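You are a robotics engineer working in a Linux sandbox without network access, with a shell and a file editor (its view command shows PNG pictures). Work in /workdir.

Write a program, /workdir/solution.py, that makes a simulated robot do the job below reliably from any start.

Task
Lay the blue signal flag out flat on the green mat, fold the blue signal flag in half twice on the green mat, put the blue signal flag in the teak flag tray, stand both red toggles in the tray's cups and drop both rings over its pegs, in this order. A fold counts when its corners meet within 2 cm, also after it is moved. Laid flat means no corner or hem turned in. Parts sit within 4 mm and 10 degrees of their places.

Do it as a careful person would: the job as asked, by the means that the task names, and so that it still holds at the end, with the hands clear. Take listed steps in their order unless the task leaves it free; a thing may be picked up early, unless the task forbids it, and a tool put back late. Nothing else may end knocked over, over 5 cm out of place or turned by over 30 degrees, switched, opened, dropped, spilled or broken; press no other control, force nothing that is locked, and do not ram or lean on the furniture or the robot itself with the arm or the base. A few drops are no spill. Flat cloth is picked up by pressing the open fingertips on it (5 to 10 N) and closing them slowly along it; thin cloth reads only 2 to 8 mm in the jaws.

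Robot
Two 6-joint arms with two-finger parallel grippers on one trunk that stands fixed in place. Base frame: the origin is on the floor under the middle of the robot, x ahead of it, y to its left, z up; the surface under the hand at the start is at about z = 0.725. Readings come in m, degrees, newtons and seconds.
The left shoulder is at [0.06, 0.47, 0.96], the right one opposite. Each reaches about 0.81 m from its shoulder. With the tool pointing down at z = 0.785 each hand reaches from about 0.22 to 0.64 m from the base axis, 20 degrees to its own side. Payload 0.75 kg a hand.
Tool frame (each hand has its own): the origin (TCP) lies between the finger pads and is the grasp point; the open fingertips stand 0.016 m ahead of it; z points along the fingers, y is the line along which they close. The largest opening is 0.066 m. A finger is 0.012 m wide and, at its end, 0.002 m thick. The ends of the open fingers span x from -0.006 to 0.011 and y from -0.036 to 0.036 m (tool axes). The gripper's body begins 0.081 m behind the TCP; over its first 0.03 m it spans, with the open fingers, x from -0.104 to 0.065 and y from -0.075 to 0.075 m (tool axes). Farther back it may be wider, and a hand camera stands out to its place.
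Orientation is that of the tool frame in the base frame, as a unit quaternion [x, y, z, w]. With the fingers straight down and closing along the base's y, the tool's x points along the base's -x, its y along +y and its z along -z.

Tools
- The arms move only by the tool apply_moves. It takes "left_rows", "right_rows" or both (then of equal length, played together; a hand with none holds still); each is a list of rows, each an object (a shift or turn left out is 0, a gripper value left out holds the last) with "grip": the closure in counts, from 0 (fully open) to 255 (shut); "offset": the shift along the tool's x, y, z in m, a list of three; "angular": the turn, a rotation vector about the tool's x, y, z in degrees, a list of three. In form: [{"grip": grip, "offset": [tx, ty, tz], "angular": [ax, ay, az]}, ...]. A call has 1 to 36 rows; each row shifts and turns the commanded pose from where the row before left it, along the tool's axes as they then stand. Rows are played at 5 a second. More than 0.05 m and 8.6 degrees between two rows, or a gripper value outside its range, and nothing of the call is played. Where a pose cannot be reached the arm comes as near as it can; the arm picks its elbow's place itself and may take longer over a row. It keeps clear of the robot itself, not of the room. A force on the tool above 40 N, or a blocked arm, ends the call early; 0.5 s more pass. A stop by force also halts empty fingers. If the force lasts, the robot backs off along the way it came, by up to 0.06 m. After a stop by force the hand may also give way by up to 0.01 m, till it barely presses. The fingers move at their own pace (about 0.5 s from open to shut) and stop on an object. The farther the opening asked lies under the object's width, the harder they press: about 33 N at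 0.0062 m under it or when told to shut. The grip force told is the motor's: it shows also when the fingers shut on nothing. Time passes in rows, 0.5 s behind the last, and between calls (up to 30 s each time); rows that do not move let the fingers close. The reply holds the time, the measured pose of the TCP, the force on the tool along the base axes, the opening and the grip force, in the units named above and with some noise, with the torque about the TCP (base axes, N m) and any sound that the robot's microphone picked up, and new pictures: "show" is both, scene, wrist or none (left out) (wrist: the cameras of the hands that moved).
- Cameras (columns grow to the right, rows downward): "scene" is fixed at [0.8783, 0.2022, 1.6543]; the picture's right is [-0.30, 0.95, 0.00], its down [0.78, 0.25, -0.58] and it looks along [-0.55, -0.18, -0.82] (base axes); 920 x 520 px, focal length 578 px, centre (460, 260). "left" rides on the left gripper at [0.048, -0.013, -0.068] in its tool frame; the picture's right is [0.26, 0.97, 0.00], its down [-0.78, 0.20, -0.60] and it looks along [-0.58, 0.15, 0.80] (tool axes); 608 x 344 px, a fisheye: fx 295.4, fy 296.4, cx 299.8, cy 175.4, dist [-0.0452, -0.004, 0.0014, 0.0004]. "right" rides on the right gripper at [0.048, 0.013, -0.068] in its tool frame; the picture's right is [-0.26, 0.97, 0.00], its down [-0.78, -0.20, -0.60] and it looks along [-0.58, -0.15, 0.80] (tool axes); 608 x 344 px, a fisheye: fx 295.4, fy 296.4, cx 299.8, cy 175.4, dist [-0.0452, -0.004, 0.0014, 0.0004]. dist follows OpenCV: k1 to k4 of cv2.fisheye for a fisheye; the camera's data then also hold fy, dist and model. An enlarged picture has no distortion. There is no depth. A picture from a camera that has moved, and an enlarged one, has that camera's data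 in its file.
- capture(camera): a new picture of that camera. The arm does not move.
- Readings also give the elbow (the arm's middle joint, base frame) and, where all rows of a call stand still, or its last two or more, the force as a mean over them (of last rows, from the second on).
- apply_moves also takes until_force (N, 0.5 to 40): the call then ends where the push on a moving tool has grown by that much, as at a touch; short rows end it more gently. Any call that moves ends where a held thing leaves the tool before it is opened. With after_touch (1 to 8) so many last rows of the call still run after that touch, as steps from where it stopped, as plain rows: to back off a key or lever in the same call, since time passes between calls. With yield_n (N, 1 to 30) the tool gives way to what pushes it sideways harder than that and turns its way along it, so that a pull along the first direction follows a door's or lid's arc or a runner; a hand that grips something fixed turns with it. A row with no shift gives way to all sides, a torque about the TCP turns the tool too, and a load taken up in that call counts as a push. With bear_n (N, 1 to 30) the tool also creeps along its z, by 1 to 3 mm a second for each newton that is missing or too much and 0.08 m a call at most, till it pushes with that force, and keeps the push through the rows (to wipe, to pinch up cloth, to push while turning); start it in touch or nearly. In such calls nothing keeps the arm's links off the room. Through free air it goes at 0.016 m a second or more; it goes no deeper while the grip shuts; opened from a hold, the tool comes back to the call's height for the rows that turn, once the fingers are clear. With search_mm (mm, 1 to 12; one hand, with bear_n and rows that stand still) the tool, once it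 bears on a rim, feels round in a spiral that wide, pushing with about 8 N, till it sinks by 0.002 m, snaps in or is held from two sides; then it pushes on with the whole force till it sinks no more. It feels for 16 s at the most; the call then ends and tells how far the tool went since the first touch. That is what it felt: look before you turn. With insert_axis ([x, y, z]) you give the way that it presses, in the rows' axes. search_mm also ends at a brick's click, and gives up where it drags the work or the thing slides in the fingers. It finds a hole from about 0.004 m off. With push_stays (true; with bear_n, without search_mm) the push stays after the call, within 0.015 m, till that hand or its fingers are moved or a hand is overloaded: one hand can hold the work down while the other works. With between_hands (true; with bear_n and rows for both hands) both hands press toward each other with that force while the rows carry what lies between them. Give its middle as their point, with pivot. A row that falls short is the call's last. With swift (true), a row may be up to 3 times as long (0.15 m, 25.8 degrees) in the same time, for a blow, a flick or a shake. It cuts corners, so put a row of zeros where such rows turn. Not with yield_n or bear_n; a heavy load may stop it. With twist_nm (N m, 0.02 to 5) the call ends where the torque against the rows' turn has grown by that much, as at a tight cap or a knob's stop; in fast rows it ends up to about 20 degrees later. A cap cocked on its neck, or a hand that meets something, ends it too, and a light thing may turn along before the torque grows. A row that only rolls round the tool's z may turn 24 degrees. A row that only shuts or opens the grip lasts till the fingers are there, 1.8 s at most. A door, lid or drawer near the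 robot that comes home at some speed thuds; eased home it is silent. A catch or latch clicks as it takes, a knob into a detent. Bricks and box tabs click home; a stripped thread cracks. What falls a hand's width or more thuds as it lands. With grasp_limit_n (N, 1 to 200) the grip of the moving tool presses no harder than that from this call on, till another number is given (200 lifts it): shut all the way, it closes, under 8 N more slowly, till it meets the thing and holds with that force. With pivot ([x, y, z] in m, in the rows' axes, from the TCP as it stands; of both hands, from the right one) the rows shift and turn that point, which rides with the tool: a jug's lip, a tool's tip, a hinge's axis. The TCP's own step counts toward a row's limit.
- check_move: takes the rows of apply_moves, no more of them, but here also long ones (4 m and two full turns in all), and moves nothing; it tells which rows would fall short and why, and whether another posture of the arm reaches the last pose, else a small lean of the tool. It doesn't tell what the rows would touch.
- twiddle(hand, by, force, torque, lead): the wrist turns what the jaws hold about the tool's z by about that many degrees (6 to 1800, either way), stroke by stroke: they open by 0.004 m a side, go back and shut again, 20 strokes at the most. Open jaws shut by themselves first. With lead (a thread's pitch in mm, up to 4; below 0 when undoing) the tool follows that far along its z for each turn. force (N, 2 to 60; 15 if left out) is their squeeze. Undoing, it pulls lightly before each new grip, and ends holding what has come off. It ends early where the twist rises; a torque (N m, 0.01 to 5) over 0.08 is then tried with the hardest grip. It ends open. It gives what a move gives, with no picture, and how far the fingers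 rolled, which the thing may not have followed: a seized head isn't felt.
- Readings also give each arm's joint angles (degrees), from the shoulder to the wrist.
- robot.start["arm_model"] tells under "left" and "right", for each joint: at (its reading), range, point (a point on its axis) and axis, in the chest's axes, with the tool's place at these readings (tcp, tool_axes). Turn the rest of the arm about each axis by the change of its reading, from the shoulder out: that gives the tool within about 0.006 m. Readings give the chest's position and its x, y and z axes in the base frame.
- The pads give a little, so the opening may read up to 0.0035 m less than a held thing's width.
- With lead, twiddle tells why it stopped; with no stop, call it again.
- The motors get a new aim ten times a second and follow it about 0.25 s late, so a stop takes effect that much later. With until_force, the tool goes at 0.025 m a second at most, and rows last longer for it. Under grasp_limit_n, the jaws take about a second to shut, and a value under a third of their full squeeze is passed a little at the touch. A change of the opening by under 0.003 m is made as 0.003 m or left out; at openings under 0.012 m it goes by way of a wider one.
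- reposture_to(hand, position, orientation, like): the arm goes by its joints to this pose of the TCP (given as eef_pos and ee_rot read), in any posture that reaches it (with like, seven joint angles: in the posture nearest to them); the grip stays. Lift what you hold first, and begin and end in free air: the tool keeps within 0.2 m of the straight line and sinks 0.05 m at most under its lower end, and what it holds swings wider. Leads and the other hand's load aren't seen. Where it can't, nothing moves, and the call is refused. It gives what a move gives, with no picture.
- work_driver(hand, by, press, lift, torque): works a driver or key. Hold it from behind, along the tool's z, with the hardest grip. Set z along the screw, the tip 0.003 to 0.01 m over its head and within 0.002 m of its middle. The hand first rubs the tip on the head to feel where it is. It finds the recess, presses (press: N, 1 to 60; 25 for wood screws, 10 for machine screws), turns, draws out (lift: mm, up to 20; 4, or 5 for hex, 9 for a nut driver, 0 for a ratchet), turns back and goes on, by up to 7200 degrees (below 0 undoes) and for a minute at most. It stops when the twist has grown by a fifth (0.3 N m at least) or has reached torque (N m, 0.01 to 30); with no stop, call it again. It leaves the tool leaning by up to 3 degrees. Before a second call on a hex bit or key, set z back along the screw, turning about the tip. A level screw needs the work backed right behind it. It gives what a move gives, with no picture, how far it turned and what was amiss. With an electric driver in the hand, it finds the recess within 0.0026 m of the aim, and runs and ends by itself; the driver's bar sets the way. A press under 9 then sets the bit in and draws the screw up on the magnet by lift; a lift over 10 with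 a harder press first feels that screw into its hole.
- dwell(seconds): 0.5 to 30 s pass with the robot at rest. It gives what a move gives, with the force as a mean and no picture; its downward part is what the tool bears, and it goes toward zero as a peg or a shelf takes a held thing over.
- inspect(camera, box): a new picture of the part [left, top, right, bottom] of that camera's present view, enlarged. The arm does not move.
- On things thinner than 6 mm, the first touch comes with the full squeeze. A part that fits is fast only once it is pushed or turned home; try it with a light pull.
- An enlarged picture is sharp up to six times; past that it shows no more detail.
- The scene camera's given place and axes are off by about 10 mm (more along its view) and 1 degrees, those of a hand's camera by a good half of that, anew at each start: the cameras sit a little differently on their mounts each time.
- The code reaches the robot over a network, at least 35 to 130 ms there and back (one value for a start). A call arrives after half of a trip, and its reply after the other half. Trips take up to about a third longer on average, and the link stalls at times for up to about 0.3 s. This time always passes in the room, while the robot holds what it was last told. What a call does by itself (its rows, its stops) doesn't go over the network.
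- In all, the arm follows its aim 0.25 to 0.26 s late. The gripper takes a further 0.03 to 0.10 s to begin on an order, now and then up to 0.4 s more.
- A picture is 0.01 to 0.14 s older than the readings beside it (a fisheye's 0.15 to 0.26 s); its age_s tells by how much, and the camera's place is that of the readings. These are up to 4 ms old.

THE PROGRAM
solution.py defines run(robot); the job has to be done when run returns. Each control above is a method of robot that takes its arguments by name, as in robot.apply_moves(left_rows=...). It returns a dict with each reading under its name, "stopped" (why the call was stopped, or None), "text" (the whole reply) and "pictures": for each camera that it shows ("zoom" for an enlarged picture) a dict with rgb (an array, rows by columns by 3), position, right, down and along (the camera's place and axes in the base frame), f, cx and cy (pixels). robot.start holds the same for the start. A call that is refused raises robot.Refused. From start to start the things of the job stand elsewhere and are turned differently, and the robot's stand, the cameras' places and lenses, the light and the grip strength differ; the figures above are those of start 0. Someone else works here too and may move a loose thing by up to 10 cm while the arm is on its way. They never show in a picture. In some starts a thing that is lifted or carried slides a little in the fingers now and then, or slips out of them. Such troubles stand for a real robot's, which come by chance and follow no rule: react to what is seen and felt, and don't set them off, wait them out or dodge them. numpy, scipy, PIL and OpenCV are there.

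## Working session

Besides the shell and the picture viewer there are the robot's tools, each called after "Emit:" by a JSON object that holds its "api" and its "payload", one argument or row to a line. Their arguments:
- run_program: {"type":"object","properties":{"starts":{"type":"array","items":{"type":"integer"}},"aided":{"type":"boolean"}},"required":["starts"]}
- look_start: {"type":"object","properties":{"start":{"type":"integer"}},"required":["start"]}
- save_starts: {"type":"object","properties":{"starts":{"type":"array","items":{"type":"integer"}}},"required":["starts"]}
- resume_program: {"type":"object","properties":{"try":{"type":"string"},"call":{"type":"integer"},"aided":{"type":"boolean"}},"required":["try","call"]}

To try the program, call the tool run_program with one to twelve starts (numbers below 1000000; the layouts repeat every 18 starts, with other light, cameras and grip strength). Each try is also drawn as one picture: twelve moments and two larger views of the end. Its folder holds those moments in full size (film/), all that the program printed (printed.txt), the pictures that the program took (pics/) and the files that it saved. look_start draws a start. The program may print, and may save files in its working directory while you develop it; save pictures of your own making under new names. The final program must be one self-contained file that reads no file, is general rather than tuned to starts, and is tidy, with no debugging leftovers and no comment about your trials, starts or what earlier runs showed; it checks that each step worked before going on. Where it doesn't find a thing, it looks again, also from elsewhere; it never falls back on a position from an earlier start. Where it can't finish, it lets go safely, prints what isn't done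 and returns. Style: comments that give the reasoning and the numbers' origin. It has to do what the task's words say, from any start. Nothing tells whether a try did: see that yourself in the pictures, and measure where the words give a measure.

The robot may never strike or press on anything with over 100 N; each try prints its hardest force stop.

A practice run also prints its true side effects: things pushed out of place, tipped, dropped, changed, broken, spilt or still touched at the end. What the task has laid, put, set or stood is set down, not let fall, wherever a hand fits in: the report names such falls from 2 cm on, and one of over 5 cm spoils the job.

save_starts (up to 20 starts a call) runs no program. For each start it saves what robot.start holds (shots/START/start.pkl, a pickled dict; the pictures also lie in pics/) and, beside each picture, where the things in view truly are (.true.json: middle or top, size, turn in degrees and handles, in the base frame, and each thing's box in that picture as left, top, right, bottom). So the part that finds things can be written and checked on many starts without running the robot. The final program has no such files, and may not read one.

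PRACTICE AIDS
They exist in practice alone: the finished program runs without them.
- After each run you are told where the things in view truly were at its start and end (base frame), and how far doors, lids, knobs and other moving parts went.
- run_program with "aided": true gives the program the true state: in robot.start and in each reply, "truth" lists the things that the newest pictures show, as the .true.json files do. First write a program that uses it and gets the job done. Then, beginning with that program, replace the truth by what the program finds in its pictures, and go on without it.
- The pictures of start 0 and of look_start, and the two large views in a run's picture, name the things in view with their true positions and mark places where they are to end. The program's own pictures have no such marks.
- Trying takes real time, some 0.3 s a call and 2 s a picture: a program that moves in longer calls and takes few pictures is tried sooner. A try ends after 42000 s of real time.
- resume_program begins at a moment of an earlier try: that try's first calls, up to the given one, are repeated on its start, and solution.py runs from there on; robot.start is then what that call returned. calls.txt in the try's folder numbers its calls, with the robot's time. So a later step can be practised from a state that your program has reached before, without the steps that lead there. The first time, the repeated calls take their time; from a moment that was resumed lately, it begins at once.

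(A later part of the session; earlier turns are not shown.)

```bash
cd /workdir; ls; ls runs; ls runs/008_start0; cat runs/008_start0/log.txt; wc -l src/*.py dev/*.py
```

```text
dev
pics
runs
shots
solution.py
src
start0
002_start0
003_start0
003_start11
003_start3
003_start9
004_start0
004_start10
004_start12
004_start14
004_start5
004_start7
005_start0
006_start0
006_start108
006_start126
006_start144
006_start162
006_start18
006_start180
006_start198
006_start36
006_start54
006_start72
006_start90
007_start0
007_start108
007_start126
007_start144
007_start162
007_start18
007_start180
007_start198
007_start36
007_start54
007_start72
007_start90
008_start0
008_start108
008_start18
cal.pkl
calls.txt
film
film.png
hand.pkl
log.txt
pics
printed.txt
s01_R.jpg
s02_Rz.jpg
s03_L.jpg
s04_Lz.jpg
s05_R.jpg
s06_Rz.jpg
s07_L.jpg
s08_Lz.jpg
s09_R.jpg
s10_Rz.jpg
s11_L.jpg
s12_Lz.jpg
s13_R.jpg
s14_L.jpg
s15_Lz.jpg
s16_R.jpg
s17_L.jpg
s18_Lz.jpg
s19_hand.jpg
s20_hand.jpg
s21_hand.jpg
s22_hand.jpg
s23_hand.jpg
s24_hand.jpg
s25_hand.jpg
s26_hand.jpg
s27_hand.jpg
s28_hand.jpg
s29_hand.jpg
s30_hand.jpg
solution.py
mat [0.4193 0.0062 0.0074] [0.0043 0.0012 0.    ]
ledge [ 0.2815 -0.4158  0.741 ] 24.0
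[{'name': 'flag toggle', 'centre': [0.268, 0.445, 0.747], 'size': [0.018, 0.018, 0.045], 'yaw': 27.0, 'tilt': 0, 'foot_top_z': [0.725, 0.77]}, {'name': 'flag toggle', 'centre': [0.329, 0.341, 0.756], 'size': [0.018, 0.018, 0.045], 'yaw': -42.0, 'tilt': 0, 'foot_top_z': [0.734, 0.779]}, {'name': 'halyard ring', 'centre': [0.282, 0.4, 0.735], 'size': [0.03, 0.03, 0.007], 'yaw': -65.0, 'tilt': 32, 'foot_top_z': [0.721, 0.749]}, {'name': 'halyard ring', 'centre': [0.374, 0.336, 0.737], 'size': [0.03, 0.03, 0.007], 'yaw': -177.0, 'tilt': 0, 'foot_top_z': [0.734, 0.741]}]
-36 is not a number from 0 to 344
-6 is not a number from 0 to 344
   18 src/00_head.py
  215 src/10_geom.py
  238 src/20_arm.py
  183 src/30_calib.py
    7 dev/build.py
   14 dev/cal1.py
   36 dev/cal2.py
   15 dev/cal3.py
   20 dev/cal4.py
   19 dev/cal5.py
   32 dev/devtools.py
   30 dev/fake.py
   21 dev/layouts.py
   17 dev/mont.py
    9 dev/replay.py
   13 dev/sheet.py
  660 dev/sol.py
   23 dev/stiff.py
   21 dev/stiff2.py
   65 dev/vis.py
   11 dev/x1.py
   24 dev/x2.py
   73 dev/x3.py
   73 dev/x4.py
   29 dev/x5.py
   65 dev/xlib.py
 1931 total
```

```bash
cd /workdir; cat src/00_head.py src/10_geom.py
```

```text
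"""Spread and fold the signal flag, stow it in the tray, then stow toggles and rings."""
import itertools

import cv2
import numpy as np
from scipy import ndimage
from scipy.optimize import least_squares
from scipy.spatial.transform import Rotation

TABLE = 0.725                      # height of the table top, from the job sheet
MAT = np.array([0.38, 0.46])       # the green mat, measured: depth and width
TIP = 0.016                        # the fingertips stand this far ahead of the TCP
JAW = 0.066                        # largest opening
UP = np.array([0.0, 0.0, 1.0])


class Trouble(Exception):
    """A step did not work and the program has no further way to try it."""
# ---------------------------------------------------------------- geometry

def unit(v):
    v = np.asarray(v, float)
    return v / (np.linalg.norm(v, axis=-1, keepdims=True) + 1e-12)


def turn(rotvec):
    return cv2.Rodrigues(np.asarray(rotvec, float))[0]


def rotvec(R):
    return Rotation.from_matrix(R).as_rotvec()


def frame(R, p):
    T = np.eye(4)
    T[:3, :3], T[:3, 3] = R, p
    return T


def inverse(T):
    return frame(T[:3, :3].T, -T[:3, :3].T @ T[:3, 3])


def apply(T, points):
    return np.asarray(points, float) @ T[:3, :3].T + T[:3, 3]


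def nudge(six):
    """A small rigid motion: rotation vector, then shift."""
    return frame(turn(six[:3]), six[3:])


def shifted(T, shift):
    return frame(T[:3, :3], T[:3, 3] + shift)


def between(A, B, s):
    """The pose a share s of the way from A to B."""
    R = A[:3, :3] @ turn(s * rotvec(A[:3, :3].T @ B[:3, :3]))
    return frame(R, (1 - s) * A[:3, 3] + s * B[:3, 3])


def heading(degrees):
    a = np.radians(degrees)
    return np.array([np.cos(a), np.sin(a), 0.0])


def bearing(v):
    return np.degrees(np.arctan2(v[1], v[0]))


def wrapped(degrees, period=360.0):
    return (degrees + period / 2) % period - period / 2


def at(xy, z):
    return np.array([xy[0], xy[1], z], float)


def attitude(yaw, lean=0.0, roll=0.0):
    """Tool axes for fingers that point down and lean toward the bearing yaw.

    The jaws close square to that bearing, and the hand camera looks along it.
    """
    fingers_down = np.diag([-1.0, 1.0, -1.0])
    return Rotation.from_euler("ZYX", [yaw, -lean, roll], degrees=True).as_matrix() @ fingers_down


def tips_at(point, R):
    """The tool pose that puts the middle of the fingertips on a point."""
    return frame(R, np.asarray(point, float) - TIP * R[:, 2])


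def tips_of(T):
    return T[:3, 3] + TIP * T[:3, 2]


# ---------------------------------------------------------------- pictures

class View:
    """A picture with its lens and the camera's calibrated pose."""

    def __init__(self, picture, owner, joints=None):
        self.rgb = (np.asarray(picture["rgb"]) * owner.balance).astype(np.float32)
        self.focal = np.array([picture["f"], picture.get("fy", picture["f"])])
        self.centre = np.array([picture["cx"], picture["cy"]]) - 0.5
        self.dist = picture["dist"] if picture.get("model") == "fisheye" else None
        u, _, v = np.linalg.svd(np.array([picture[k] for k in ("right", "down", "along")]).T)
        self.told = frame(u @ v, picture["position"])
        self.owner, self.joints = owner, joints
        self.place()

    def place(self):
        self.pose = self.owner.camera_pose(self.told, self.joints)
        self.eye = self.pose[:3, 3]

    def _bend(self, angle):
        return 1 + sum(k * angle ** (2 * i + 2) for i, k in enumerate(self.dist))

    def own_rays(self, pixels):
        xy = (np.asarray(pixels, float) - self.centre) / self.focal
        if self.dist is None:
            return unit(np.concatenate([xy, np.ones_like(xy[..., :1])], -1))
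        angle = bent = np.linalg.norm(xy, axis=-1, keepdims=True)
        for _ in range(8):
            angle = bent / self._bend(angle)
        return np.concatenate([unit(xy) * np.sin(angle), np.cos(angle)], -1)

    def rays(self, pixels):
        return self.own_rays(pixels) @ self.pose[:3, :3].T

    def on_level(self, pixels, z):
        d = self.rays(pixels)
        return self.eye + d * (z - self.eye[2]) / np.minimum(d[..., 2:], -1e-3)

    def pixels(self, points):
        c = apply(inverse(self.pose), points)
        if self.dist is None:
            return c[..., :2] / np.maximum(c[..., 2:], 1e-3) * self.focal + self.centre
        angle = np.arctan2(np.linalg.norm(c[..., :2], axis=-1, keepdims=True), c[..., 2:])
        return unit(c[..., :2]) * angle * self._bend(angle) * self.focal + self.centre

    def shows(self, points, margin=0):
        p = self.pixels(points)
        size = np.array(self.rgb.shape[1::-1])
        return np.all((p >= margin) & (p <= size - 1 - margin), axis=-1)


class Plan:
    """A picture redrawn as seen from straight above, on the level z."""

    def __init__(self, view, middle, half, z, step=0.001):
        self.step, self.z = step, z
        self.origin = np.asarray(middle[:2], float) - half
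        n = np.round(2 * np.broadcast_to(half, 2) / step).astype(int) + 1
        grid = np.stack(np.meshgrid(np.arange(n[0]), np.arange(n[1])), -1)
        self.points = self.world(grid)
        p = view.pixels(self.points).astype(np.float32)
        self.rgb = cv2.remap(view.rgb, p[..., 0], p[..., 1], cv2.INTER_LINEAR)

    def world(self, cells):
        xy = np.asarray(cells, float) * self.step + self.origin
        return np.concatenate([xy, np.full_like(xy[..., :1], self.z)], -1)

    def cells(self, points):
        return (np.asarray(points, float)[..., :2] - self.origin) / self.step


def sample(image, pixels):
    """Bilinear values of an image at pixel positions."""
    where = [pixels[..., 1], pixels[..., 0]]
    if image.ndim == 2:
        return ndimage.map_coordinates(image, where, order=1, mode="nearest")
    return np.stack([sample(image[..., k], pixels) for k in range(image.shape[2])], -1)


def smooth(rgb, sigma=1.0):
    return cv2.GaussianBlur(rgb.astype(np.float32), (0, 0), sigma)


def edges(grey, least):
    """Sub-pixel edge points of a smooth image, with normals toward the brighter side."""
    gx, gy = cv2.Sobel(grey, cv2.CV_32F, 1, 0) / 8, cv2.Sobel(grey, cv2.CV_32F, 0, 1) / 8
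    slope = np.hypot(gx, gy)
    v, u = np.nonzero(slope > least)
    p, n, here = np.c_[u, v].astype(float), unit(np.c_[gx[v, u], gy[v, u]]), slope[v, u]
    a, b = sample(slope, p - n), sample(slope, p + n)
    crest = (here >= a) & (here > b)
    p += n * (0.5 * (a - b) / np.minimum(a + b - 2 * here, -1e-6))[:, None]
    return p[crest], n[crest]


def blobs(mask, least=1):
    """The connected parts of a mask with at least so many pixels, largest first."""
    _, labels, stats, _ = cv2.connectedComponentsWithStats(mask.astype(np.uint8))
    area = stats[:, cv2.CC_STAT_AREA]
    return [labels == i for i in np.argsort(-area) if i > 0 and area[i] >= least]


def disc(radius):
    return cv2.getStructuringElement(cv2.MORPH_ELLIPSE, (2 * radius + 1, 2 * radius + 1))


def opened(mask, radius):
    return cv2.morphologyEx(mask.astype(np.uint8), cv2.MORPH_OPEN, disc(radius)) > 0


def closed(mask, radius):
    return cv2.morphologyEx(mask.astype(np.uint8), cv2.MORPH_CLOSE, disc(radius)) > 0


def grown(mask, radius):
    return cv2.dilate(mask.astype(np.uint8), disc(radius)) > 0


def channels(rgb):
    return np.moveaxis(np.asarray(rgb, np.float32) + 1, -1, 0)


# Colours are told by ratios of the channels, which hold under any brightness.
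def is_green(rgb):
    r, g, b = channels(rgb)
    return (g > 1.15 * r) & (g > 1.08 * b) & (g > 30)


def is_blue(rgb):
    r, g, b = channels(rgb)
    return (b > 1.9 * r) & (b > 1.5 * g) & (b > 40)


def is_red(rgb):
    r, g, b = channels(rgb)
    return (r > 2.0 * g) & (r > 1.8 * b) & (g < 1.45 * b + 6) & (r > 50)
```

```bash
cd /workdir; cat src/20_arm.py
```

```text
# ---------------------------------------------------------------- arms and cameras

HAND = 0.2      # from the wrist's centre to the TCP, as in the arm model
# How far each joint trails its command through friction, measured in free air.
STICTION = np.radians([0.17, 0.9, 0.5, 0.3, 0.5, 0.35])
# The torque per radian of lead, from how far the hand gives under a known push.
STIFFNESS = np.array([200.0, 200.0, 170.0, 30.0, 45.0, 30.0])


class SceneCamera:
    name = "scene"

    def __init__(self):
        self.mount, self.balance = np.zeros(6), np.ones(3)

    def camera_pose(self, told, joints):
        return told @ nudge(self.mount)


class Arm:
    """One arm: its kinematics, its calibration and the pose last commanded.

    The readings come from the motors, so the true pose is that of joints which
    stand off by small constant angles. All callers work in true poses.
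    """

    def __init__(self, name, start):
        self.name, self.side = name, 1 if name == "left" else -1
        model = start["arm_model"][name]
        self.real = [j for j, axis in enumerate(model["axis"]) if np.any(axis)]
        chest = frame(np.array(start["chest axes"]).T, start["chest position"])
        self.axes = unit(np.array(model["axis"])[self.real] @ chest[:3, :3].T)
        self.points = apply(chest, np.array(model["point"])[self.real])
        self.zero = np.radians(model["at"])[self.real]
        self.limits = np.radians(model["range"])[self.real]
        u, _, v = np.linalg.svd(np.array(model["tool_axes"]).T)
        self.home = chest @ frame(u @ v, model["tcp"])
        self.shoulder = self.points[1]
        self.offsets, self.mount, self.balance = np.zeros(6), np.zeros(6), np.ones(3)
        self.joints = self.zero
        self.read(start)
        self.command, self.grip, self.push = self.joints, 0.0, np.zeros(3)

    def read(self, reply):
        def get(key):
            return reply[f"{self.name}_{key}"]
        self.told = frame(Rotation.from_quat(get("ee_rot")).as_matrix(), get("eef_pos"))
        # The pose is read more finely than the joint angles, so these are refined from it.
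        self.joints = self.solve(self.told, np.radians(get("joint angles"))[self.real])[0]
        self.width, self.force = get("grip_width"), np.array(get("ft_force"))

    def chain(self, q):
        """Tool pose, joint axes and a point on each axis at the joint angles q."""
        T, axes, points = np.eye(4), [], []
        for axis, point, angle in zip(self.axes, self.points, q - self.zero):
            axes.append(T[:3, :3] @ axis)
            points.append(T[:3, :3] @ point + T[:3, 3])
            R = turn(axis * angle)
            T = T @ frame(R, point - R @ point)
        return T @ self.home, np.array(axes), np.array(points)

    def solve(self, goal, q=None):
        """Joint angles for a tool pose by damped Newton steps, and whether they reach it."""
        q = np.array(self.joints if q is None else q)
        for _ in range(60):
            T, axes, points = self.chain(q)
            # The hand's length weighs turns against shifts.
            miss = np.r_[goal[:3, 3] - T[:3, 3], HAND * rotvec(goal[:3, :3] @ T[:3, :3].T)]
            if np.linalg.norm(miss) < 5e-5:
                return q, True
            J = np.c_[np.cross(axes, T[:3, 3] - points), HAND * axes].T
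            step = np.linalg.solve(J.T @ J + 1e-5 * np.eye(6), J.T @ miss)
            q = np.clip(q + step * min(1, 0.3 / np.abs(step).max()), *self.limits.T)
        return q, False

    def posture(self, goal):
        """The usual joint angles (elbow up, wrist bent down) for a pose, or None."""
        azimuth = self.outward(goal[:3, 3] - HAND * goal[:3, 2])
        roll = wrapped(bearing(goal[:3, 1]) - 90 - azimuth)
        q, reached = self.solve(goal, np.radians([-self.side * azimuth, 20, 100, 0, 60,
                                                  self.side * roll]))
        return q if reached else None

    def error(self, q):
        """What turns a pose as read at the joint angles q into the true one."""
        return self.chain(q + self.offsets)[0] @ inverse(self.chain(q)[0])

    def camera_pose(self, told, joints):
        return self.error(joints) @ told @ nudge(self.mount)

    @property
    def pose(self):
        return self.chain(self.joints + self.offsets)[0]

    def outward(self, point):
        return bearing(np.asarray(point)[:2] - self.shoulder[:2])

    def stretch(self, goal):
        """Distance from shoulder to wrist; the arm is straight at 0.606 m."""
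        return np.linalg.norm(goal[:3, 3] - HAND * goal[:3, 2] - self.shoulder)

    def line(self, goals, counts):
        """Joint angles (as read) along straight lines through true poses."""
        q, last, track = self.joints + self.offsets, self.pose, []
        for goal, n in zip(goals, counts):
            for i in range(n):
                q = self.solve(between(last, goal, (i + 1) / n), q)[0]
                track.append(q - self.offsets)
            last = goal
        return track

    def bend(self, q, force):
        """The lead of each joint that makes the fingertips push with this force."""
        T, axes, points = self.chain(q)
        return np.cross(axes, tips_of(T) - points) @ force / STIFFNESS

    def commands(self, track, push):
        """Joint commands for a track: each joint is led by as much as friction holds it back.

        The push of the fingertips changes to the new one over the first rows.
        """
        lead = self.command - self.joints - self.bend(self.joints, self.push)
        last, out = self.joints, []
        for i, q in enumerate(track):
            lead = np.clip(lead + 6 * (q - last), -STICTION, STICTION)
            share = min(1, (i + 1) / min(len(track), 3))
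            out.append(q + lead + self.bend(q, self.push + share * (push - self.push)))
            last = q
        self.push = push
        return out

    def reckon(self, track):
        """Correct the command, which the robot does not report, after a move in free air.

        Pressing and stops shift it, but a joint that has just moved trails it by its stiction.
        """
        lead = self.command - self.joints
        lately = track[-1] - track[max(len(track) - 4, 0)]
        lead = np.where(np.abs(lately) > 1.5 * STICTION, np.sign(lately) * STICTION, lead)
        self.command = self.joints + np.clip(lead, -2 * STICTION, 2 * STICTION)


class Rig:
    """Both arms and the three cameras behind the robot's calls."""

    def __init__(self, robot):
        self.robot = robot
        self.left, self.right = self.arms = [Arm(n, robot.start) for n in ("left", "right")]
        self.scene = SceneCamera()
        self.reply = robot.start

    def look(self, camera, box=None):
        if box is None:
            picture = self.robot.capture(camera=camera.name)["pictures"][camera.name]
        else:
            box = [int(round(b)) for b in box]
            picture = self.robot.inspect(camera=camera.name, box=box)["pictures"]["zoom"]
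        return View(picture, camera, getattr(camera, "joints", None))

    def play(self, commands, grips=None, **options):
        """Send each arm through its list of joint commands, one row each."""
        rows = {arm: [] for arm in commands}
        for k in range(len(next(iter(commands.values())))):
            ends = {arm: (arm.chain(arm.command)[0], arm.chain(c[k])[0]) for arm, c in commands.items()}
            # A row may shift by 0.05 m and turn by 8.6 degrees; longer ones are split.
            n = max(count_rows(A, B, 0.049, 0.148) for A, B in ends.values())
            for arm, (A, B) in ends.items():
                arm.command = commands[arm][k]
                for i in range(n):
                    step = inverse(between(A, B, i / n)) @ between(A, B, (i + 1) / n)
                    rows[arm].append({"offset": step[:3, 3].round(6).tolist(),
                                      "angular": np.degrees(rotvec(step[:3, :3])).round(4).tolist()})
                    if grips and arm in grips:
                        arm.grip = rows[arm][-1]["grip"] = float(grips[arm][k])
        for first in range(0, len(rows[arm]), 36):
            part = {a.name + "_rows": r[first:first + 36] for a, r in rows.items()}
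            self.reply = self.robot.apply_moves(**part, **options)
            for arm in self.arms:
                arm.read(self.reply)
            if self.reply["stopped"]:
                for arm in commands:
                    arm.command = arm.joints
                break
        return self.reply

    def run(self, tracks, rest=0, free=True, jaws=None, push=None, **options):
        """Follow joint tracks, while the jaws go evenly to the given openings."""
        count = len(next(iter(tracks.values())))
        grips = {arm: np.linspace(arm.grip, 255 * (1 - width / JAW), count + 1)[1:]
                 for arm, width in (jaws or {}).items()}
        commands = {arm: arm.commands(track, push[arm] if push else np.zeros(3))
                    for arm, track in tracks.items()}
        starts = {arm: arm.joints for arm in tracks}
        reply = self.play({arm: c + c[-1:] * rest for arm, c in commands.items()},
                          {arm: np.r_[g, [g[-1]] * rest] for arm, g in grips.items()}, **options)
        if free and not push and not reply["stopped"] and "bear_n" not in options:
            for arm, track in tracks.items():
                arm.reckon([starts[arm]] + track)
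        return reply

    def move(self, paths, speed=0.15, **options):
        """Move on straight lines through true poses, the arms in step; speed is in m/s."""
        paths = {arm: p if isinstance(p, list) else [p] for arm, p in paths.items()}
        counts = np.max([[count_rows(A, B, speed / 5, 0.13) for A, B in zip([arm.pose] + p, p)]
                         for arm, p in paths.items()], axis=0)
        return self.run({arm: arm.line(p, counts) for arm, p in paths.items()}, **options)

    def settle(self, goals, within=0.001, tries=6, level=False):
        """Work off what is left between the hands and their goals; level: sideways only."""
        for _ in range(tries):
            commands = {}
            for arm, goal in goals.items():
                miss = (tips_of(goal) - tips_of(arm.pose)) * [1, 1, 0.3 if level else 1]
                twist = rotvec(goal[:3, :3] @ arm.pose[:3, :3].T)
                log('  settle',arm.name[0],(miss*1000).round(1),np.degrees(twist).round(1))
                if np.linalg.norm(miss) > within or np.linalg.norm(twist) > 0.02:
                    step = arm.line([goal], [1])[0] - arm.joints
                    lead = arm.command - arm.joints
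                    # A joint that has to turn back is first freed of most of its old lead.
                    back = (np.abs(step) > 0.15 * STICTION) & (lead * np.sign(step) < 0.5 * STICTION)
                    lead = np.where(back, 0.5 * STICTION * np.sign(step), lead)
                    commands[arm] = [arm.joints + lead + step]
            if not commands:
                return True
            self.play(commands)
        return False

    def hold(self, arms, rows, jaws=None, **options):
        """Stand still for so many rows, while the jaws go to the given openings."""
        grips = {arm: np.linspace(arm.grip, 255 * (1 - width / JAW), rows + 1)[1:]
                 for arm, width in (jaws or {}).items()}
        return self.play({arm: [arm.command] * rows for arm in arms}, grips, **options)


def count_rows(A, B, shift, twist):
    """How many rows lead from one pose to another within these steps."""
    return int(np.ceil(max(np.linalg.norm(B[:3, 3] - A[:3, 3]) / shift,
                           np.linalg.norm(rotvec(A[:3, :3].T @ B[:3, :3])) / twist, 1)))
```

```bash
cd /workdir; cat src/30_calib.py; cat dev/devtools.py dev/x5.py
```

```text
# ---------------------------------------------------------------- calibration on the mat

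# The corner of each open fingertip that is nearest to the hand camera, in tool axes.
TIP_CORNERS = np.array([[0.0085, -0.0334, TIP], [0.0085, 0.0334, TIP]])


class Mat:
    """The mat's rectangle: middle x, y and turn. Its axes are ahead and to the left."""

    def __init__(self, x, y, yaw):
        self.place = np.array([x, y, yaw], float)

    @property
    def pose(self):
        return frame(turn(UP * self.place[2]), at(self.place, TABLE))

    @property
    def corners(self):
        signs = np.array([[-1, -1], [1, -1], [1, 1], [-1, 1]])
        return apply(self.pose, np.c_[signs * MAT / 2, np.zeros(4)])


def find_mat(view):
    """The mat as the smallest rectangle round its green, or None."""
    plan = Plan(view, (0.5, 0.0), np.array([0.35, 0.6]), TABLE, 0.003)
    rgb = smooth(plan.rgb)
    parts = blobs(closed(opened(is_green(rgb), 1) | is_blue(rgb), 3))
    if not parts:
        return None
    green = plan.points[parts[0] & is_green(rgb)][:, :2].astype(np.float32)
    if len(green) < 1000:
        return None
    middle, size, angle = cv2.minAreaRect(green)
    if np.abs(np.sort(size) - MAT).max() > 0.06:
        return None
    return Mat(*middle, np.radians(wrapped(angle + (90 if size[0] > size[1] else 0), 180)))


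class MatEdges:
    """The points of one picture where green borders on the grey table."""

    def __init__(self, view):
        self.view = view
        rgb = smooth(view.rgb)
        p, n = edges(rgb[..., 0] + rgb[..., 2], 5)
        inside, outside = sample(rgb, p - 3.5 * n) + 1, sample(rgb, p + 3.5 * n) + 1
        # The table is 1.44 times as bright as the mat in green, and a further 1.23 and
        # 1.19 times in red and blue, whatever the camera's colour cast.
        gain = outside / inside
        gain[:, ::2] /= gain[:, 1:2]
        keep = np.all(np.abs(gain - [1.24, 1.46, 1.19]) < [0.11, 0.22, 0.08], axis=1)
        self.p, self.n, self.table = p[keep][::3], n[keep][::3], outside[keep][::3]
        self.rays = view.own_rays(self.p)
        self.side = np.full(len(self.p), -1)

    def angles(self, corners):
        """The angle by which each point's ray misses each side of the mat."""
        a = apply(inverse(self.view.pose), corners)
        return self.rays @ unit(np.cross(a, np.roll(a, -1, 0))).T

    def match(self, corners, tolerance):
        """Give each point the side of the mat that it runs along, if it is near enough."""
        here, out, along = (self.view.on_level(self.p + d, TABLE)
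                            for d in (0, self.n, self.n[:, ::-1] * [-1, 1]))
        sides = np.roll(corners, -1, 0) - corners
        reach = (here @ sides.T - np.sum(corners * sides, 1)) / np.sum(sides ** 2, 1)
        fits = ((np.abs(unit(along - here) @ unit(sides).T) > 0.93) & (np.abs(reach - 0.5) < 0.6)
                & ((out - here) @ np.cross(sides, UP).T > 0))
        miss = np.where(fits, np.abs(self.angles(corners)), np.inf)
        self.side = np.where(miss.min(1, initial=np.inf) < tolerance, miss.argmin(1), -1)

    def misses(self, corners):
        used = self.side >= 0
        return self.angles(corners)[used, self.side[used]] * 300       # in pixels of a hand camera


def fit_line(points):
    """A line through 2-D points as (normal, offset)."""
    middle = points.mean(0)
    normal = np.linalg.svd(points - middle, full_matrices=False)[2][1]
    return normal, normal @ middle


def find_fingertips(views):
    """Pixels of the two fingertip corners, and the mask of the open fingers.

    Over pictures from several poses only the fingers stay black throughout.
    """
    value = smooth(np.max([v.rgb for v in views], axis=0).max(2), 0.8)
    dark, light = np.percentile(value, 15), np.percentile(value[:100, 200:400], 10)
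    black = value < (dark + light) / 2
    rim, normal = edges(value, 8)
    rim = rim[sample(value, rim - 3 * normal) < (dark + light) / 2]
    tips = []
    # The fingers reach in from both sides; their corners are the extremes up and inward.
    for inward, columns in ((1, slice(120, 300)), (-1, slice(300, 490))):
        window = np.zeros_like(black)
        window[:, columns] = opened(black, 1)[:, columns]
        fingers = blobs(window, 2000)
        if not fingers:
            return None, black
        p = np.argwhere(fingers[0])[:, ::-1]
        way = unit([0.6 * inward, -1])
        corner = p[np.argmax(p @ way)]
        off = rim - corner
        near = np.abs(np.linalg.norm(off, axis=1) - 9) < 5
        flank = off @ [way[1], -way[0]] > 0
        if min(np.sum(near & flank), np.sum(near & ~flank)) < 5:
            return None, black
        normals, offsets = zip(fit_line(rim[near & flank]), fit_line(rim[near & ~flank]))
        tips.append(np.linalg.solve(normals, offsets))
    return np.array(tips), black


def adjust(rig, mat, seen, fingertips):
    """Fit the mat's place, the joint offsets and the camera mounts to all that was seen."""
    # Each unknown with how far it is expected to be off (m and radians); the
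    # figures for joints and mounts follow the robot's data sheet.
    hand_mount = [0.012] * 3 + [0.006] * 3
    unknowns = [(mat, "place", [1.0] * 3), (rig.scene, "mount", [0.02] * 3 + [0.012] * 3)]
    for arm in rig.arms:
        unknowns += [(arm, "offsets", [0.015] * 3 + [0.04] * 3), (arm, "mount", hand_mount)]
    spread = np.concatenate([s for _, _, s in unknowns])
    guess = np.r_[mat.place, np.zeros(len(spread) - 3)]

    def misses(x):
        rest = x * spread + guess
        for owner, name, s in unknowns:
            setattr(owner, name, rest[:len(s)])
            rest = rest[len(s):]
        corners, out = mat.corners, [x]
        for e in seen:
            e.view.place()
            # Play in the joints moves a whole picture, so its points count as a few only.
            out.append(e.misses(corners) * 0.5)
        for view, tool, pixels in fingertips:
            camera = inverse(tool) @ view.told @ nudge(view.owner.mount)
            ahead = unit(apply(inverse(camera), TIP_CORNERS))
            out.append(np.tile((ahead - view.own_rays(pixels)).ravel() * 300, 4))
        return np.concatenate(out)

    x = (np.concatenate([getattr(o, n) for o, n, _ in unknowns]) - guess) / spread
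    for tolerance in (0.16, 0.06, 0.02, 0.008):
        misses(x)
        for e in seen:
            e.match(mat.corners, tolerance)
        x = least_squares(misses, x, loss="soft_l1", x_scale="jac", max_nfev=12).x
    misses(x)


# Poses from which the left hand looks at the mat (the right one mirrors them):
# x, y from the mat's middle line, z, yaw, lean, roll. They differ in every joint,
# so that each joint's offset shows, and they span the places where the hand works.
CALIBRATION_POSES = [
    (0.32, 0.17, 1.00, -10, -15, 0),
    (0.29, 0.16, 0.85, 20, -5, -15),
    (0.30, 0.20, 0.84, -40, 20, 5),
    (0.42, 0.18, 0.85, -125, 0, 0),
    (0.42, 0.21, 0.96, -95, -10, -10),
    (0.45, 0.36, 0.90, -115, 5, 15),
    (0.30, 0.38, 0.85, -65, 10, -10),
]


def calibrate(rig):
    """Find the mat, and with it the true poses of both hands and of all cameras."""
    scene = View(rig.robot.start["pictures"]["scene"], rig.scene)
    mat = find_mat(scene)
    seen, fingertips = [MatEdges(scene)], []
    for x, y, z, yaw, lean, roll in CALIBRATION_POSES:
        poses = {arm: frame(attitude(arm.side * yaw, lean, arm.side * roll),
                            [x, mat.place[1] + arm.side * y, z]) for arm in rig.arms}
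        reply = rig.move(poses, 0.23, rest=2, show="wrist")
        seen += [MatEdges(View(reply["pictures"][arm.name], arm, arm.joints)) for arm in rig.arms]
    for arm in rig.arms:
        views = [e.view for e in seen if e.view.owner is arm]
        pixels, arm.fingers = find_fingertips(views)
        fingertips.append((views[-1], arm.told, pixels))
    adjust(rig, mat, seen, fingertips)
    for camera in [rig.scene] + rig.arms:
        table = np.vstack([e.table[e.side >= 0] for e in seen if e.view.owner is camera])
        camera.balance = np.median(table[:, 1:2] / table, axis=0)
    return mat
import pickle, os, time, traceback
np.set_printoptions(suppress=True,linewidth=200,precision=4)
_f=open("log.txt","w")
def log(*a):
    _f.write(" ".join(str(i) for i in a)+"\n"); _f.flush()
def thing(r,name): return [t for t in r.get('truth',[]) if t['name']==name]
def logflag(rig,tag=''):
    f=thing(rig.reply,'blue signal flag')
    if f: f=f[0]; log('   flag',tag,f['own_corners'],'open',f['lies_open'],'top',f['top_z'])
    return f
def logarm(rig,tag,goals=None):
    for a in goals or rig.arms:
        log(f"{tag:9s}{a.name[0]} t{rig.reply['t']:.1f} tip",tips_of(a.pose).round(4),'err',((tips_of(a.pose)-tips_of(goals[a]))*1000).round(1) if goals else '','F',a.force,'w',a.width,rig.reply[a.name+'_grasp_force'],rig.reply['stopped'] or '')
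def save_cal(rig,mat,name='cal.pkl'):
    pickle.dump(dict(bal=[c.balance for c in [rig.scene]+rig.arms],fingers=[a.fingers for a in rig.arms],mat=mat.place,scene=rig.scene.mount,arms={a.name:(a.offsets,a.mount,a.command,a.grip) for a in rig.arms}),open(name,'wb'))
def load_cal(rig,name,cmd=False):
    d=pickle.load(open(name,'rb')); rig.scene.mount=d['scene']
    for c,b in zip([rig.scene]+rig.arms,d['bal']): c.balance=b
    for a,f in zip(rig.arms,d['fingers']): a.fingers=f
    for a in rig.arms:
        a.offsets,a.mount=d['arms'][a.name][:2]
        if cmd: a.command,a.grip=d['arms'][a.name][2:]
    return Mat(*d['mat'])

_n=[0]
def snap(rig,tag,c=(0.42,0.02),half=0.26,z=TABLE):
    P=rig.scene_view.pixels(np.array([[c[0]+a*half*0.8,c[1]+b*half,z] for a in(-1,1) for b in(-1,1)]))
    v=rig.look(rig.scene,np.r_[np.maximum(P.min(0),0),np.minimum(P.max(0),[919,519])])
    keep(v,tag); return v
def keep(v,tag):
    _n[0]+=1; cv2.imwrite(f's{_n[0]:02d}_{tag}.jpg',np.clip(v.rgb[...,::-1],0,255).astype(np.uint8))
START=int(os.getcwd().split('start')[-1].split('_')[0])
def pack(v): return dict(rgb=np.clip(v.rgb,0,255).astype(np.uint8),focal=v.focal,centre=v.centre,dist=v.dist,pose=v.pose)
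def zoom(rig,cam,view,p,r):
    c=view.pixels(np.array(p)); d=np.linalg.norm(p-view.eye); h=r/d*view.focal[0]
    return rig.look(cam,[c[0]-h,c[1]-h,c[0]+h,c[1]+h])
def run(robot):
    rig=Rig(robot); L,R=rig.arms
    mat=calibrate(rig); save_cal(rig,mat); sv=rig.scene_view=View(robot.start['pictures']['scene'],rig.scene)
    off=np.r_[mat.place[:2]-thing(robot.start,'green mat')[0]['top'][:2],0]; log('mat',mat.place,off)
    out=[];parts=[]
    tray=thing(robot.start,'teak flag tray')[0]; a=tray['yaw']+90
    ledge=np.array(tray['centre'])+off-heading(a)*0.118; log('ledge',ledge,a)
    th=thing(robot.start,'flag toggle')+thing(robot.start,'halyard ring'); log(th)
    k=0
    for s,dz,yaw,lean in [(0.06,0.10,0,0),(-0.06,0.10,0,0),(0,0.15,a,-10),(0.08,0.07,60,20),(-0.05,0.07,-60,10)]:
        p=ledge+heading(a+90)*s
        t=np.array(th[k%4]['centre'])+off; k+=1
        rig.move({R:tips_at(p+UP*dz-heading(yaw)*0.02,attitude(yaw,lean)),L:tips_at(t+UP*0.08-heading(-20)*0.02,attitude(-20,0))},0.22,rest=2)
        v=rig.look(R); keep(v,'R'); parts.append(('R',pack(v))); 
        try: z=zoom(rig,R,v,p,0.06); keep(z,'Rz'); parts.append(('Rz',pack(z)))
        except robot.Refused as e: log(e)
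        v=rig.look(L); keep(v,'L'); parts.append(('L',pack(v)))
        try: z=zoom(rig,L,v,t,0.04); keep(z,'Lz'); parts.append(('Lz',pack(z)))
        except robot.Refused as e: log(e)
    rig.move({R:shifted(R.pose,UP*0.12),L:frame(attitude(0),[0.3,0.5,0.98])},0.22)
    for yaw,lean,roll in [(-110,0,0),(-60,0,0),(-10,0,0),(35,0,0),(80,0,0),(130,0,0),(175,0,0),(130,30,0),(60,55,0),(60,0,50),(10,50,0),(-30,20,50)]:
        T=frame(attitude(yaw,lean,roll),[0.44,-0.16,0.84]); rig.move({R:T},0.22,rest=1)
        c=sv.pixels(R.pose[:3,3]-0.1*R.pose[:3,2]); h=0.19/np.linalg.norm(R.pose[:3,3]-sv.eye)*sv.focal[0]
        v=rig.look(rig.scene,np.clip([c[0]-h,c[1]-h,c[0]+h,c[1]+h],0,[919,519,919,519])); keep(v,'hand'); out.append((pack(v),R.pose))
    pickle.dump((out,parts),open('hand.pkl','wb'))
```

```bash
cd /workdir; cat dev/x4.py; cat dev/mont.py; cat dev/fake.py; python3 dev/mont.py 4 500 runs/008_start0/s0[1-9]*.jpg runs/008_start0/s1[0-8]*.jpg
```

```text
V=START//18
def corners(rig,off): return np.c_[np.array(thing(rig.reply,'blue signal flag')[0]['own_corners'])[:,:2]+off,np.full(4,TABLE)]
def gaps(rig,tag):
    f=logflag(rig,tag); C=np.array(f['own_corners'])
    log('   GAPS',tag,'03',((C[3]-C[0])*1000).round(),'12',((C[2]-C[1])*1000).round(),'01',((C[1]-C[0])*1000).round(),'32',((C[2]-C[3])*1000).round())
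def press(rig,G,w,force,z=0.002,hover=0.03):
    up={a:shifted(T,UP*hover) for a,T in G.items()}
    rig.move(up,0.22,jaws={a:w for a in G}); logarm(rig,'above',up)
    dn={a:shifted(T,UP*z) for a,T in G.items()}
    rig.move(dn,0.05,free=False); logarm(rig,'down',dn)
    rig.run({a:[a.joints]*3 for a in G},push={a:-UP*force for a in G}); logarm(rig,'bear',G)
def shut(rig,arms,mode):
    if mode==0:
        w0=arms[0].width
        ws=[0.052,0.04,0.028,0.016]; ws=[w for w in ws if w<w0-0.005]+[0,0]
        rig.play({a:[a.command]*len(ws) for a in arms},{a:[255*(1-w/JAW) for w in ws] for a in arms})
    else:
        rig.play({a:[a.command]*2 for a in arms},{a:[255,255] for a in arms},grasp_limit_n=40)
    logarm(rig,'shut')
def drag(rig,G,force,mu=0.5,speed=0.05):
    P={a:force*(mu*unit((tips_of(T)-tips_of(a.pose))*[1,1,0])-UP) for a,T in G.items()}
    G={a:tips_at(at(tips_of(T),tips_of(a.pose)[2]),T[:3,:3]) for a,T in G.items()}
    rig.move(G,speed,push=P); logarm(rig,'drag',G)
def lay(rig,G,way,length,h,extra,tilt,back,zend,tag):
    "G: pinch poses; way: direction in which the fold edge travels"
    axis=np.cross(UP,way); P={}
    for a,T in G.items():
        p=at(tips_of(T),TABLE); R=T[:3,:3]; P[a]=[]
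        def pose(s,z,t): return tips_at(p+way*s+UP*z,turn(axis*np.radians(t))@R)
        P[a]=[pose(0,0.04,0),pose(0,h,0),pose(-back,h,0)]
        s0=-back+extra
        P[a]+=[pose(s0,length-0.01,0),pose(s0+0.5*length,0.5*length+0.005,tilt*0.6),pose(s0+length+0.005,zend,tilt)]
    rig.move({a:P[a][:2] for a in G},0.08); logarm(rig,'lift',{a:P[a][1] for a in G}); gaps(rig,tag+'top'); snap(rig,tag+'top')
    rig.move({a:P[a][2:4] for a in G},0.08); gaps(rig,tag+'touch')
    rig.move({a:P[a][4:] for a in G},0.08); logarm(rig,'laid',{a:P[a][-1] for a in G}); gaps(rig,tag+'laid')
    rig.hold(list(G),1,jaws={a:0.02 for a in G})
    rig.move({a:[shifted(a.pose,way*0.045+UP*0.02),shifted(a.pose,way*0.05+UP*0.12+[0,a.side*0.05,0])] for a in G},0.12); gaps(rig,tag.upper()); snap(rig,tag)
def run(robot):
    rig=Rig(robot); L,R=rig.arms
    mat=calibrate(rig); save_cal(rig,mat); rig.scene_view=View(robot.start['pictures']['scene'],rig.scene)
    off=mat.place[:2]-thing(robot.start,'green mat')[0]['top'][:2]; log('V',V,'mat',mat.place,off)
    C=corners(rig,off); my=mat.place[1]
    eL=unit(C[3]-C[0]); eR=unit(C[2]-C[1])
    s=[0.12,0.15,0.15][V%3]; F=[5,5,3][V%3]
    pL=C[0]+s*eL+0.012*np.cross(eL,UP); pR=C[1]+s*eR-0.02*np.cross(eR,UP)
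    G={L:tips_at(pL,attitude(bearing(eL)-90,15)),R:tips_at(pR,attitude(bearing(eR)+90,15))}
    rig.move({a:shifted(T,UP*0.08) for a,T in G.items()},0.22)
    press(rig,G,JAW,F)
    W=0.376
    iL=(tips_of(L.pose)-C[0])@np.cross(eL,UP); iR=-(tips_of(R.pose)-C[1])@np.cross(eR,UP); log('insets',iL,iR)
    G={L:tips_at([0.425-0.15+s,my+W/2-iL,TABLE],attitude(-90,15)),R:tips_at([0.425-0.15+s,my-W/2+iR,TABLE],attitude(90,15))}
    drag(rig,G,F); logflag(rig)
    drag(rig,G,F,speed=0.02); logflag(rig)
    G={a:shifted(a.pose,UP*0.06) for a in rig.arms}; rig.move(G); logarm(rig,'up',G); logflag(rig,'FLAT'); snap(rig,'flat')
    # fold 1
    inset,w,h,extra,tilt=[(.02,.066,.14,.03,35),(.05,.066,.14,.03,35),(.08,.066,.14,.03,35),(.02,.05,.15,.03,35),(.05,.05,.15,.03,35),(.08,.05,.15,.03,35),
       (.02,.066,.17,.05,35),(.05,.066,.17,.05,35),(.08,.066,.17,.05,35),(.05,.066,.12,.03,35),(.05,.066,.14,.03,0),(.05,.066,.14,.07,35)][V%12]
    C=corners(rig,off); mL=(C[0]+C[3])/2; mR=(C[1]+C[2])/2; u=unit(mL-mR); way=np.cross(UP,u)
    G={L:tips_at(mL-inset*u,attitude(bearing(-u),10)),R:tips_at(mR+inset*u,attitude(bearing(u),10))}
    if inset>0.06: G={L:tips_at(mL-inset*u,attitude(bearing(-u),25)),R:tips_at(mR+inset*u,attitude(bearing(u),25))}
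    rig.move({a:shifted(T,UP*0.06) for a,T in G.items()},0.22)
    press(rig,G,w,6); shut(rig,[L,R],V%2); gaps(rig,'shut')
    lay(rig,G,way,0.15-w/2,h,extra,tilt,0.06+extra-0.03,0.012,'fold1')
    # fold 2
    F,along,h,extra=[(6,.5,.19,.03),(10,.5,.19,.03),(6,.5,.22,.05),(10,.5,.17,.03)][V%4]
    rig.move({L:frame(attitude(0),[0.3,0.4,0.95])},0.22)
    C=corners(rig,off); mL=(C[0]+C[3])/2; mR=(C[1]+C[2])/2; u=unit(mL-mR); 
    mid=(mL+mR)/2+np.cross(UP,u)*0.143*along
    G={R:tips_at(mid,attitude(bearing(u)-90,10))}
    rig.move({a:shifted(T,UP*0.08) for a,T in G.items()},0.22)
    press(rig,G,JAW,F,z=0.005,hover=0.045); shut(rig,[R],V%2); gaps(rig,'shut2')
    lay(rig,G,-u,0.19-JAW/2,h,extra,35,0.08+extra-0.03,0.016,'fold2')
    rig.move({R:frame(attitude(45,0),[0.33,my-0.13,0.9])},0.22); keep(rig.look(R),'Rtop')
import sys, cv2, numpy as np
def mont(ims, cols=2, w=None, out='/workdir/dev/m.png', labels=None):
    ims=[cv2.imread(i) if isinstance(i,str) else i for i in ims]
    w=w or max(i.shape[1] for i in ims)
    ims=[cv2.resize(i,(w,int(i.shape[0]*w/i.shape[1])),interpolation=cv2.INTER_AREA if w<i.shape[1] else cv2.INTER_CUBIC) for i in ims]
    if labels:
        for i,l in zip(ims,labels): cv2.putText(i,str(l),(4,16),0,0.5,(0,0,0),3); cv2.putText(i,str(l),(4,16),0,0.5,(0,255,255),1)
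    rows=[]
    for k in range(0,len(ims),cols):
        r=ims[k:k+cols]; h=max(i.shape[0] for i in r)
        r=[np.pad(i,((0,h-i.shape[0]),(0,0),(0,0))) for i in r]
        r+= [np.zeros_like(r[0])]*(cols-len(r))
        rows.append(np.hstack(r))
    cv2.imwrite(out,np.vstack(rows))
if __name__=='__main__':
    import os
    mont(sys.argv[3:],int(sys.argv[1]),int(sys.argv[2]),labels=[os.path.basename(a)[:-4] for a in sys.argv[3:]])
"""A kinematic stand-in for syntax/reach checks: replays pictures, moves perfectly."""
import pickle,sys,os,numpy as np,json
from scipy.spatial.transform import Rotation as Rot
class Fake:
    class Refused(Exception): pass
    def __init__(s,start):
        s.start=pickle.load(open(f'/workdir/shots/{start}/start.pkl','rb')); s.start['truth']=json.load(open(f'/workdir/shots/{start}/pics/000_scene.true.json'))['things']; s.r=dict(s.start)
    def apply_moves(s,**k):
        r=dict(s.r)
        for h in('left','right'):
            p=np.array(r[h+'_eef_pos']);R=Rot.from_quat(r[h+'_ee_rot']);rows=k.get(h+'_rows',[]); assert len(rows)<=36
            for w in rows:
                assert np.linalg.norm(w['offset'])<=0.05 and np.linalg.norm(w['angular'])<=8.6 and 0<=w.get('grip',0)<=255,w
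                p=p+R.apply(w['offset']);R=R*Rot.from_rotvec(w['angular'],degrees=True); r['t']+=0.2/len([x for x in k if x.endswith('rows')])
                a=s.arms[h]; q,ok=a.solve(s.S.frame(R.as_matrix(),p),np.radians(r[h+'_joint angles'])[a.real]); 
                if not ok: print('unreachable',h,p)
                J=np.zeros(7);J[a.real]=np.degrees(q);r[h+'_joint angles']=J
                if 'grip' in w: r[h+'_grip_width']=0.066*(1-w['grip']/255)
            r[h+'_eef_pos']=p;r[h+'_ee_rot']=R.as_quat()
        r['t']+=0.5; s.r=r; return r
    def capture(s,camera): return s.r
    def inspect(s,camera,box): return {'pictures':{'zoom':s.start['pictures'][camera]}}
if __name__=='__main__':
    st=int(sys.argv[1]); d=f'/tmp/fake_start{st}'; os.makedirs(d,exist_ok=True); os.chdir(d); sys.path.insert(0,'/workdir')
    import solution as S
    f=Fake(st%18); f.S=S; f.arms={h:S.Arm(h,f.start) for h in('left','right')}
    def cal(rig):
        for a in rig.arms: a.fingers=None
        return S.Mat(*f.start['truth'][1]['top'][:2],0)
    S.calibrate=cal; S.run(f); print('t',f.r['t'])
```

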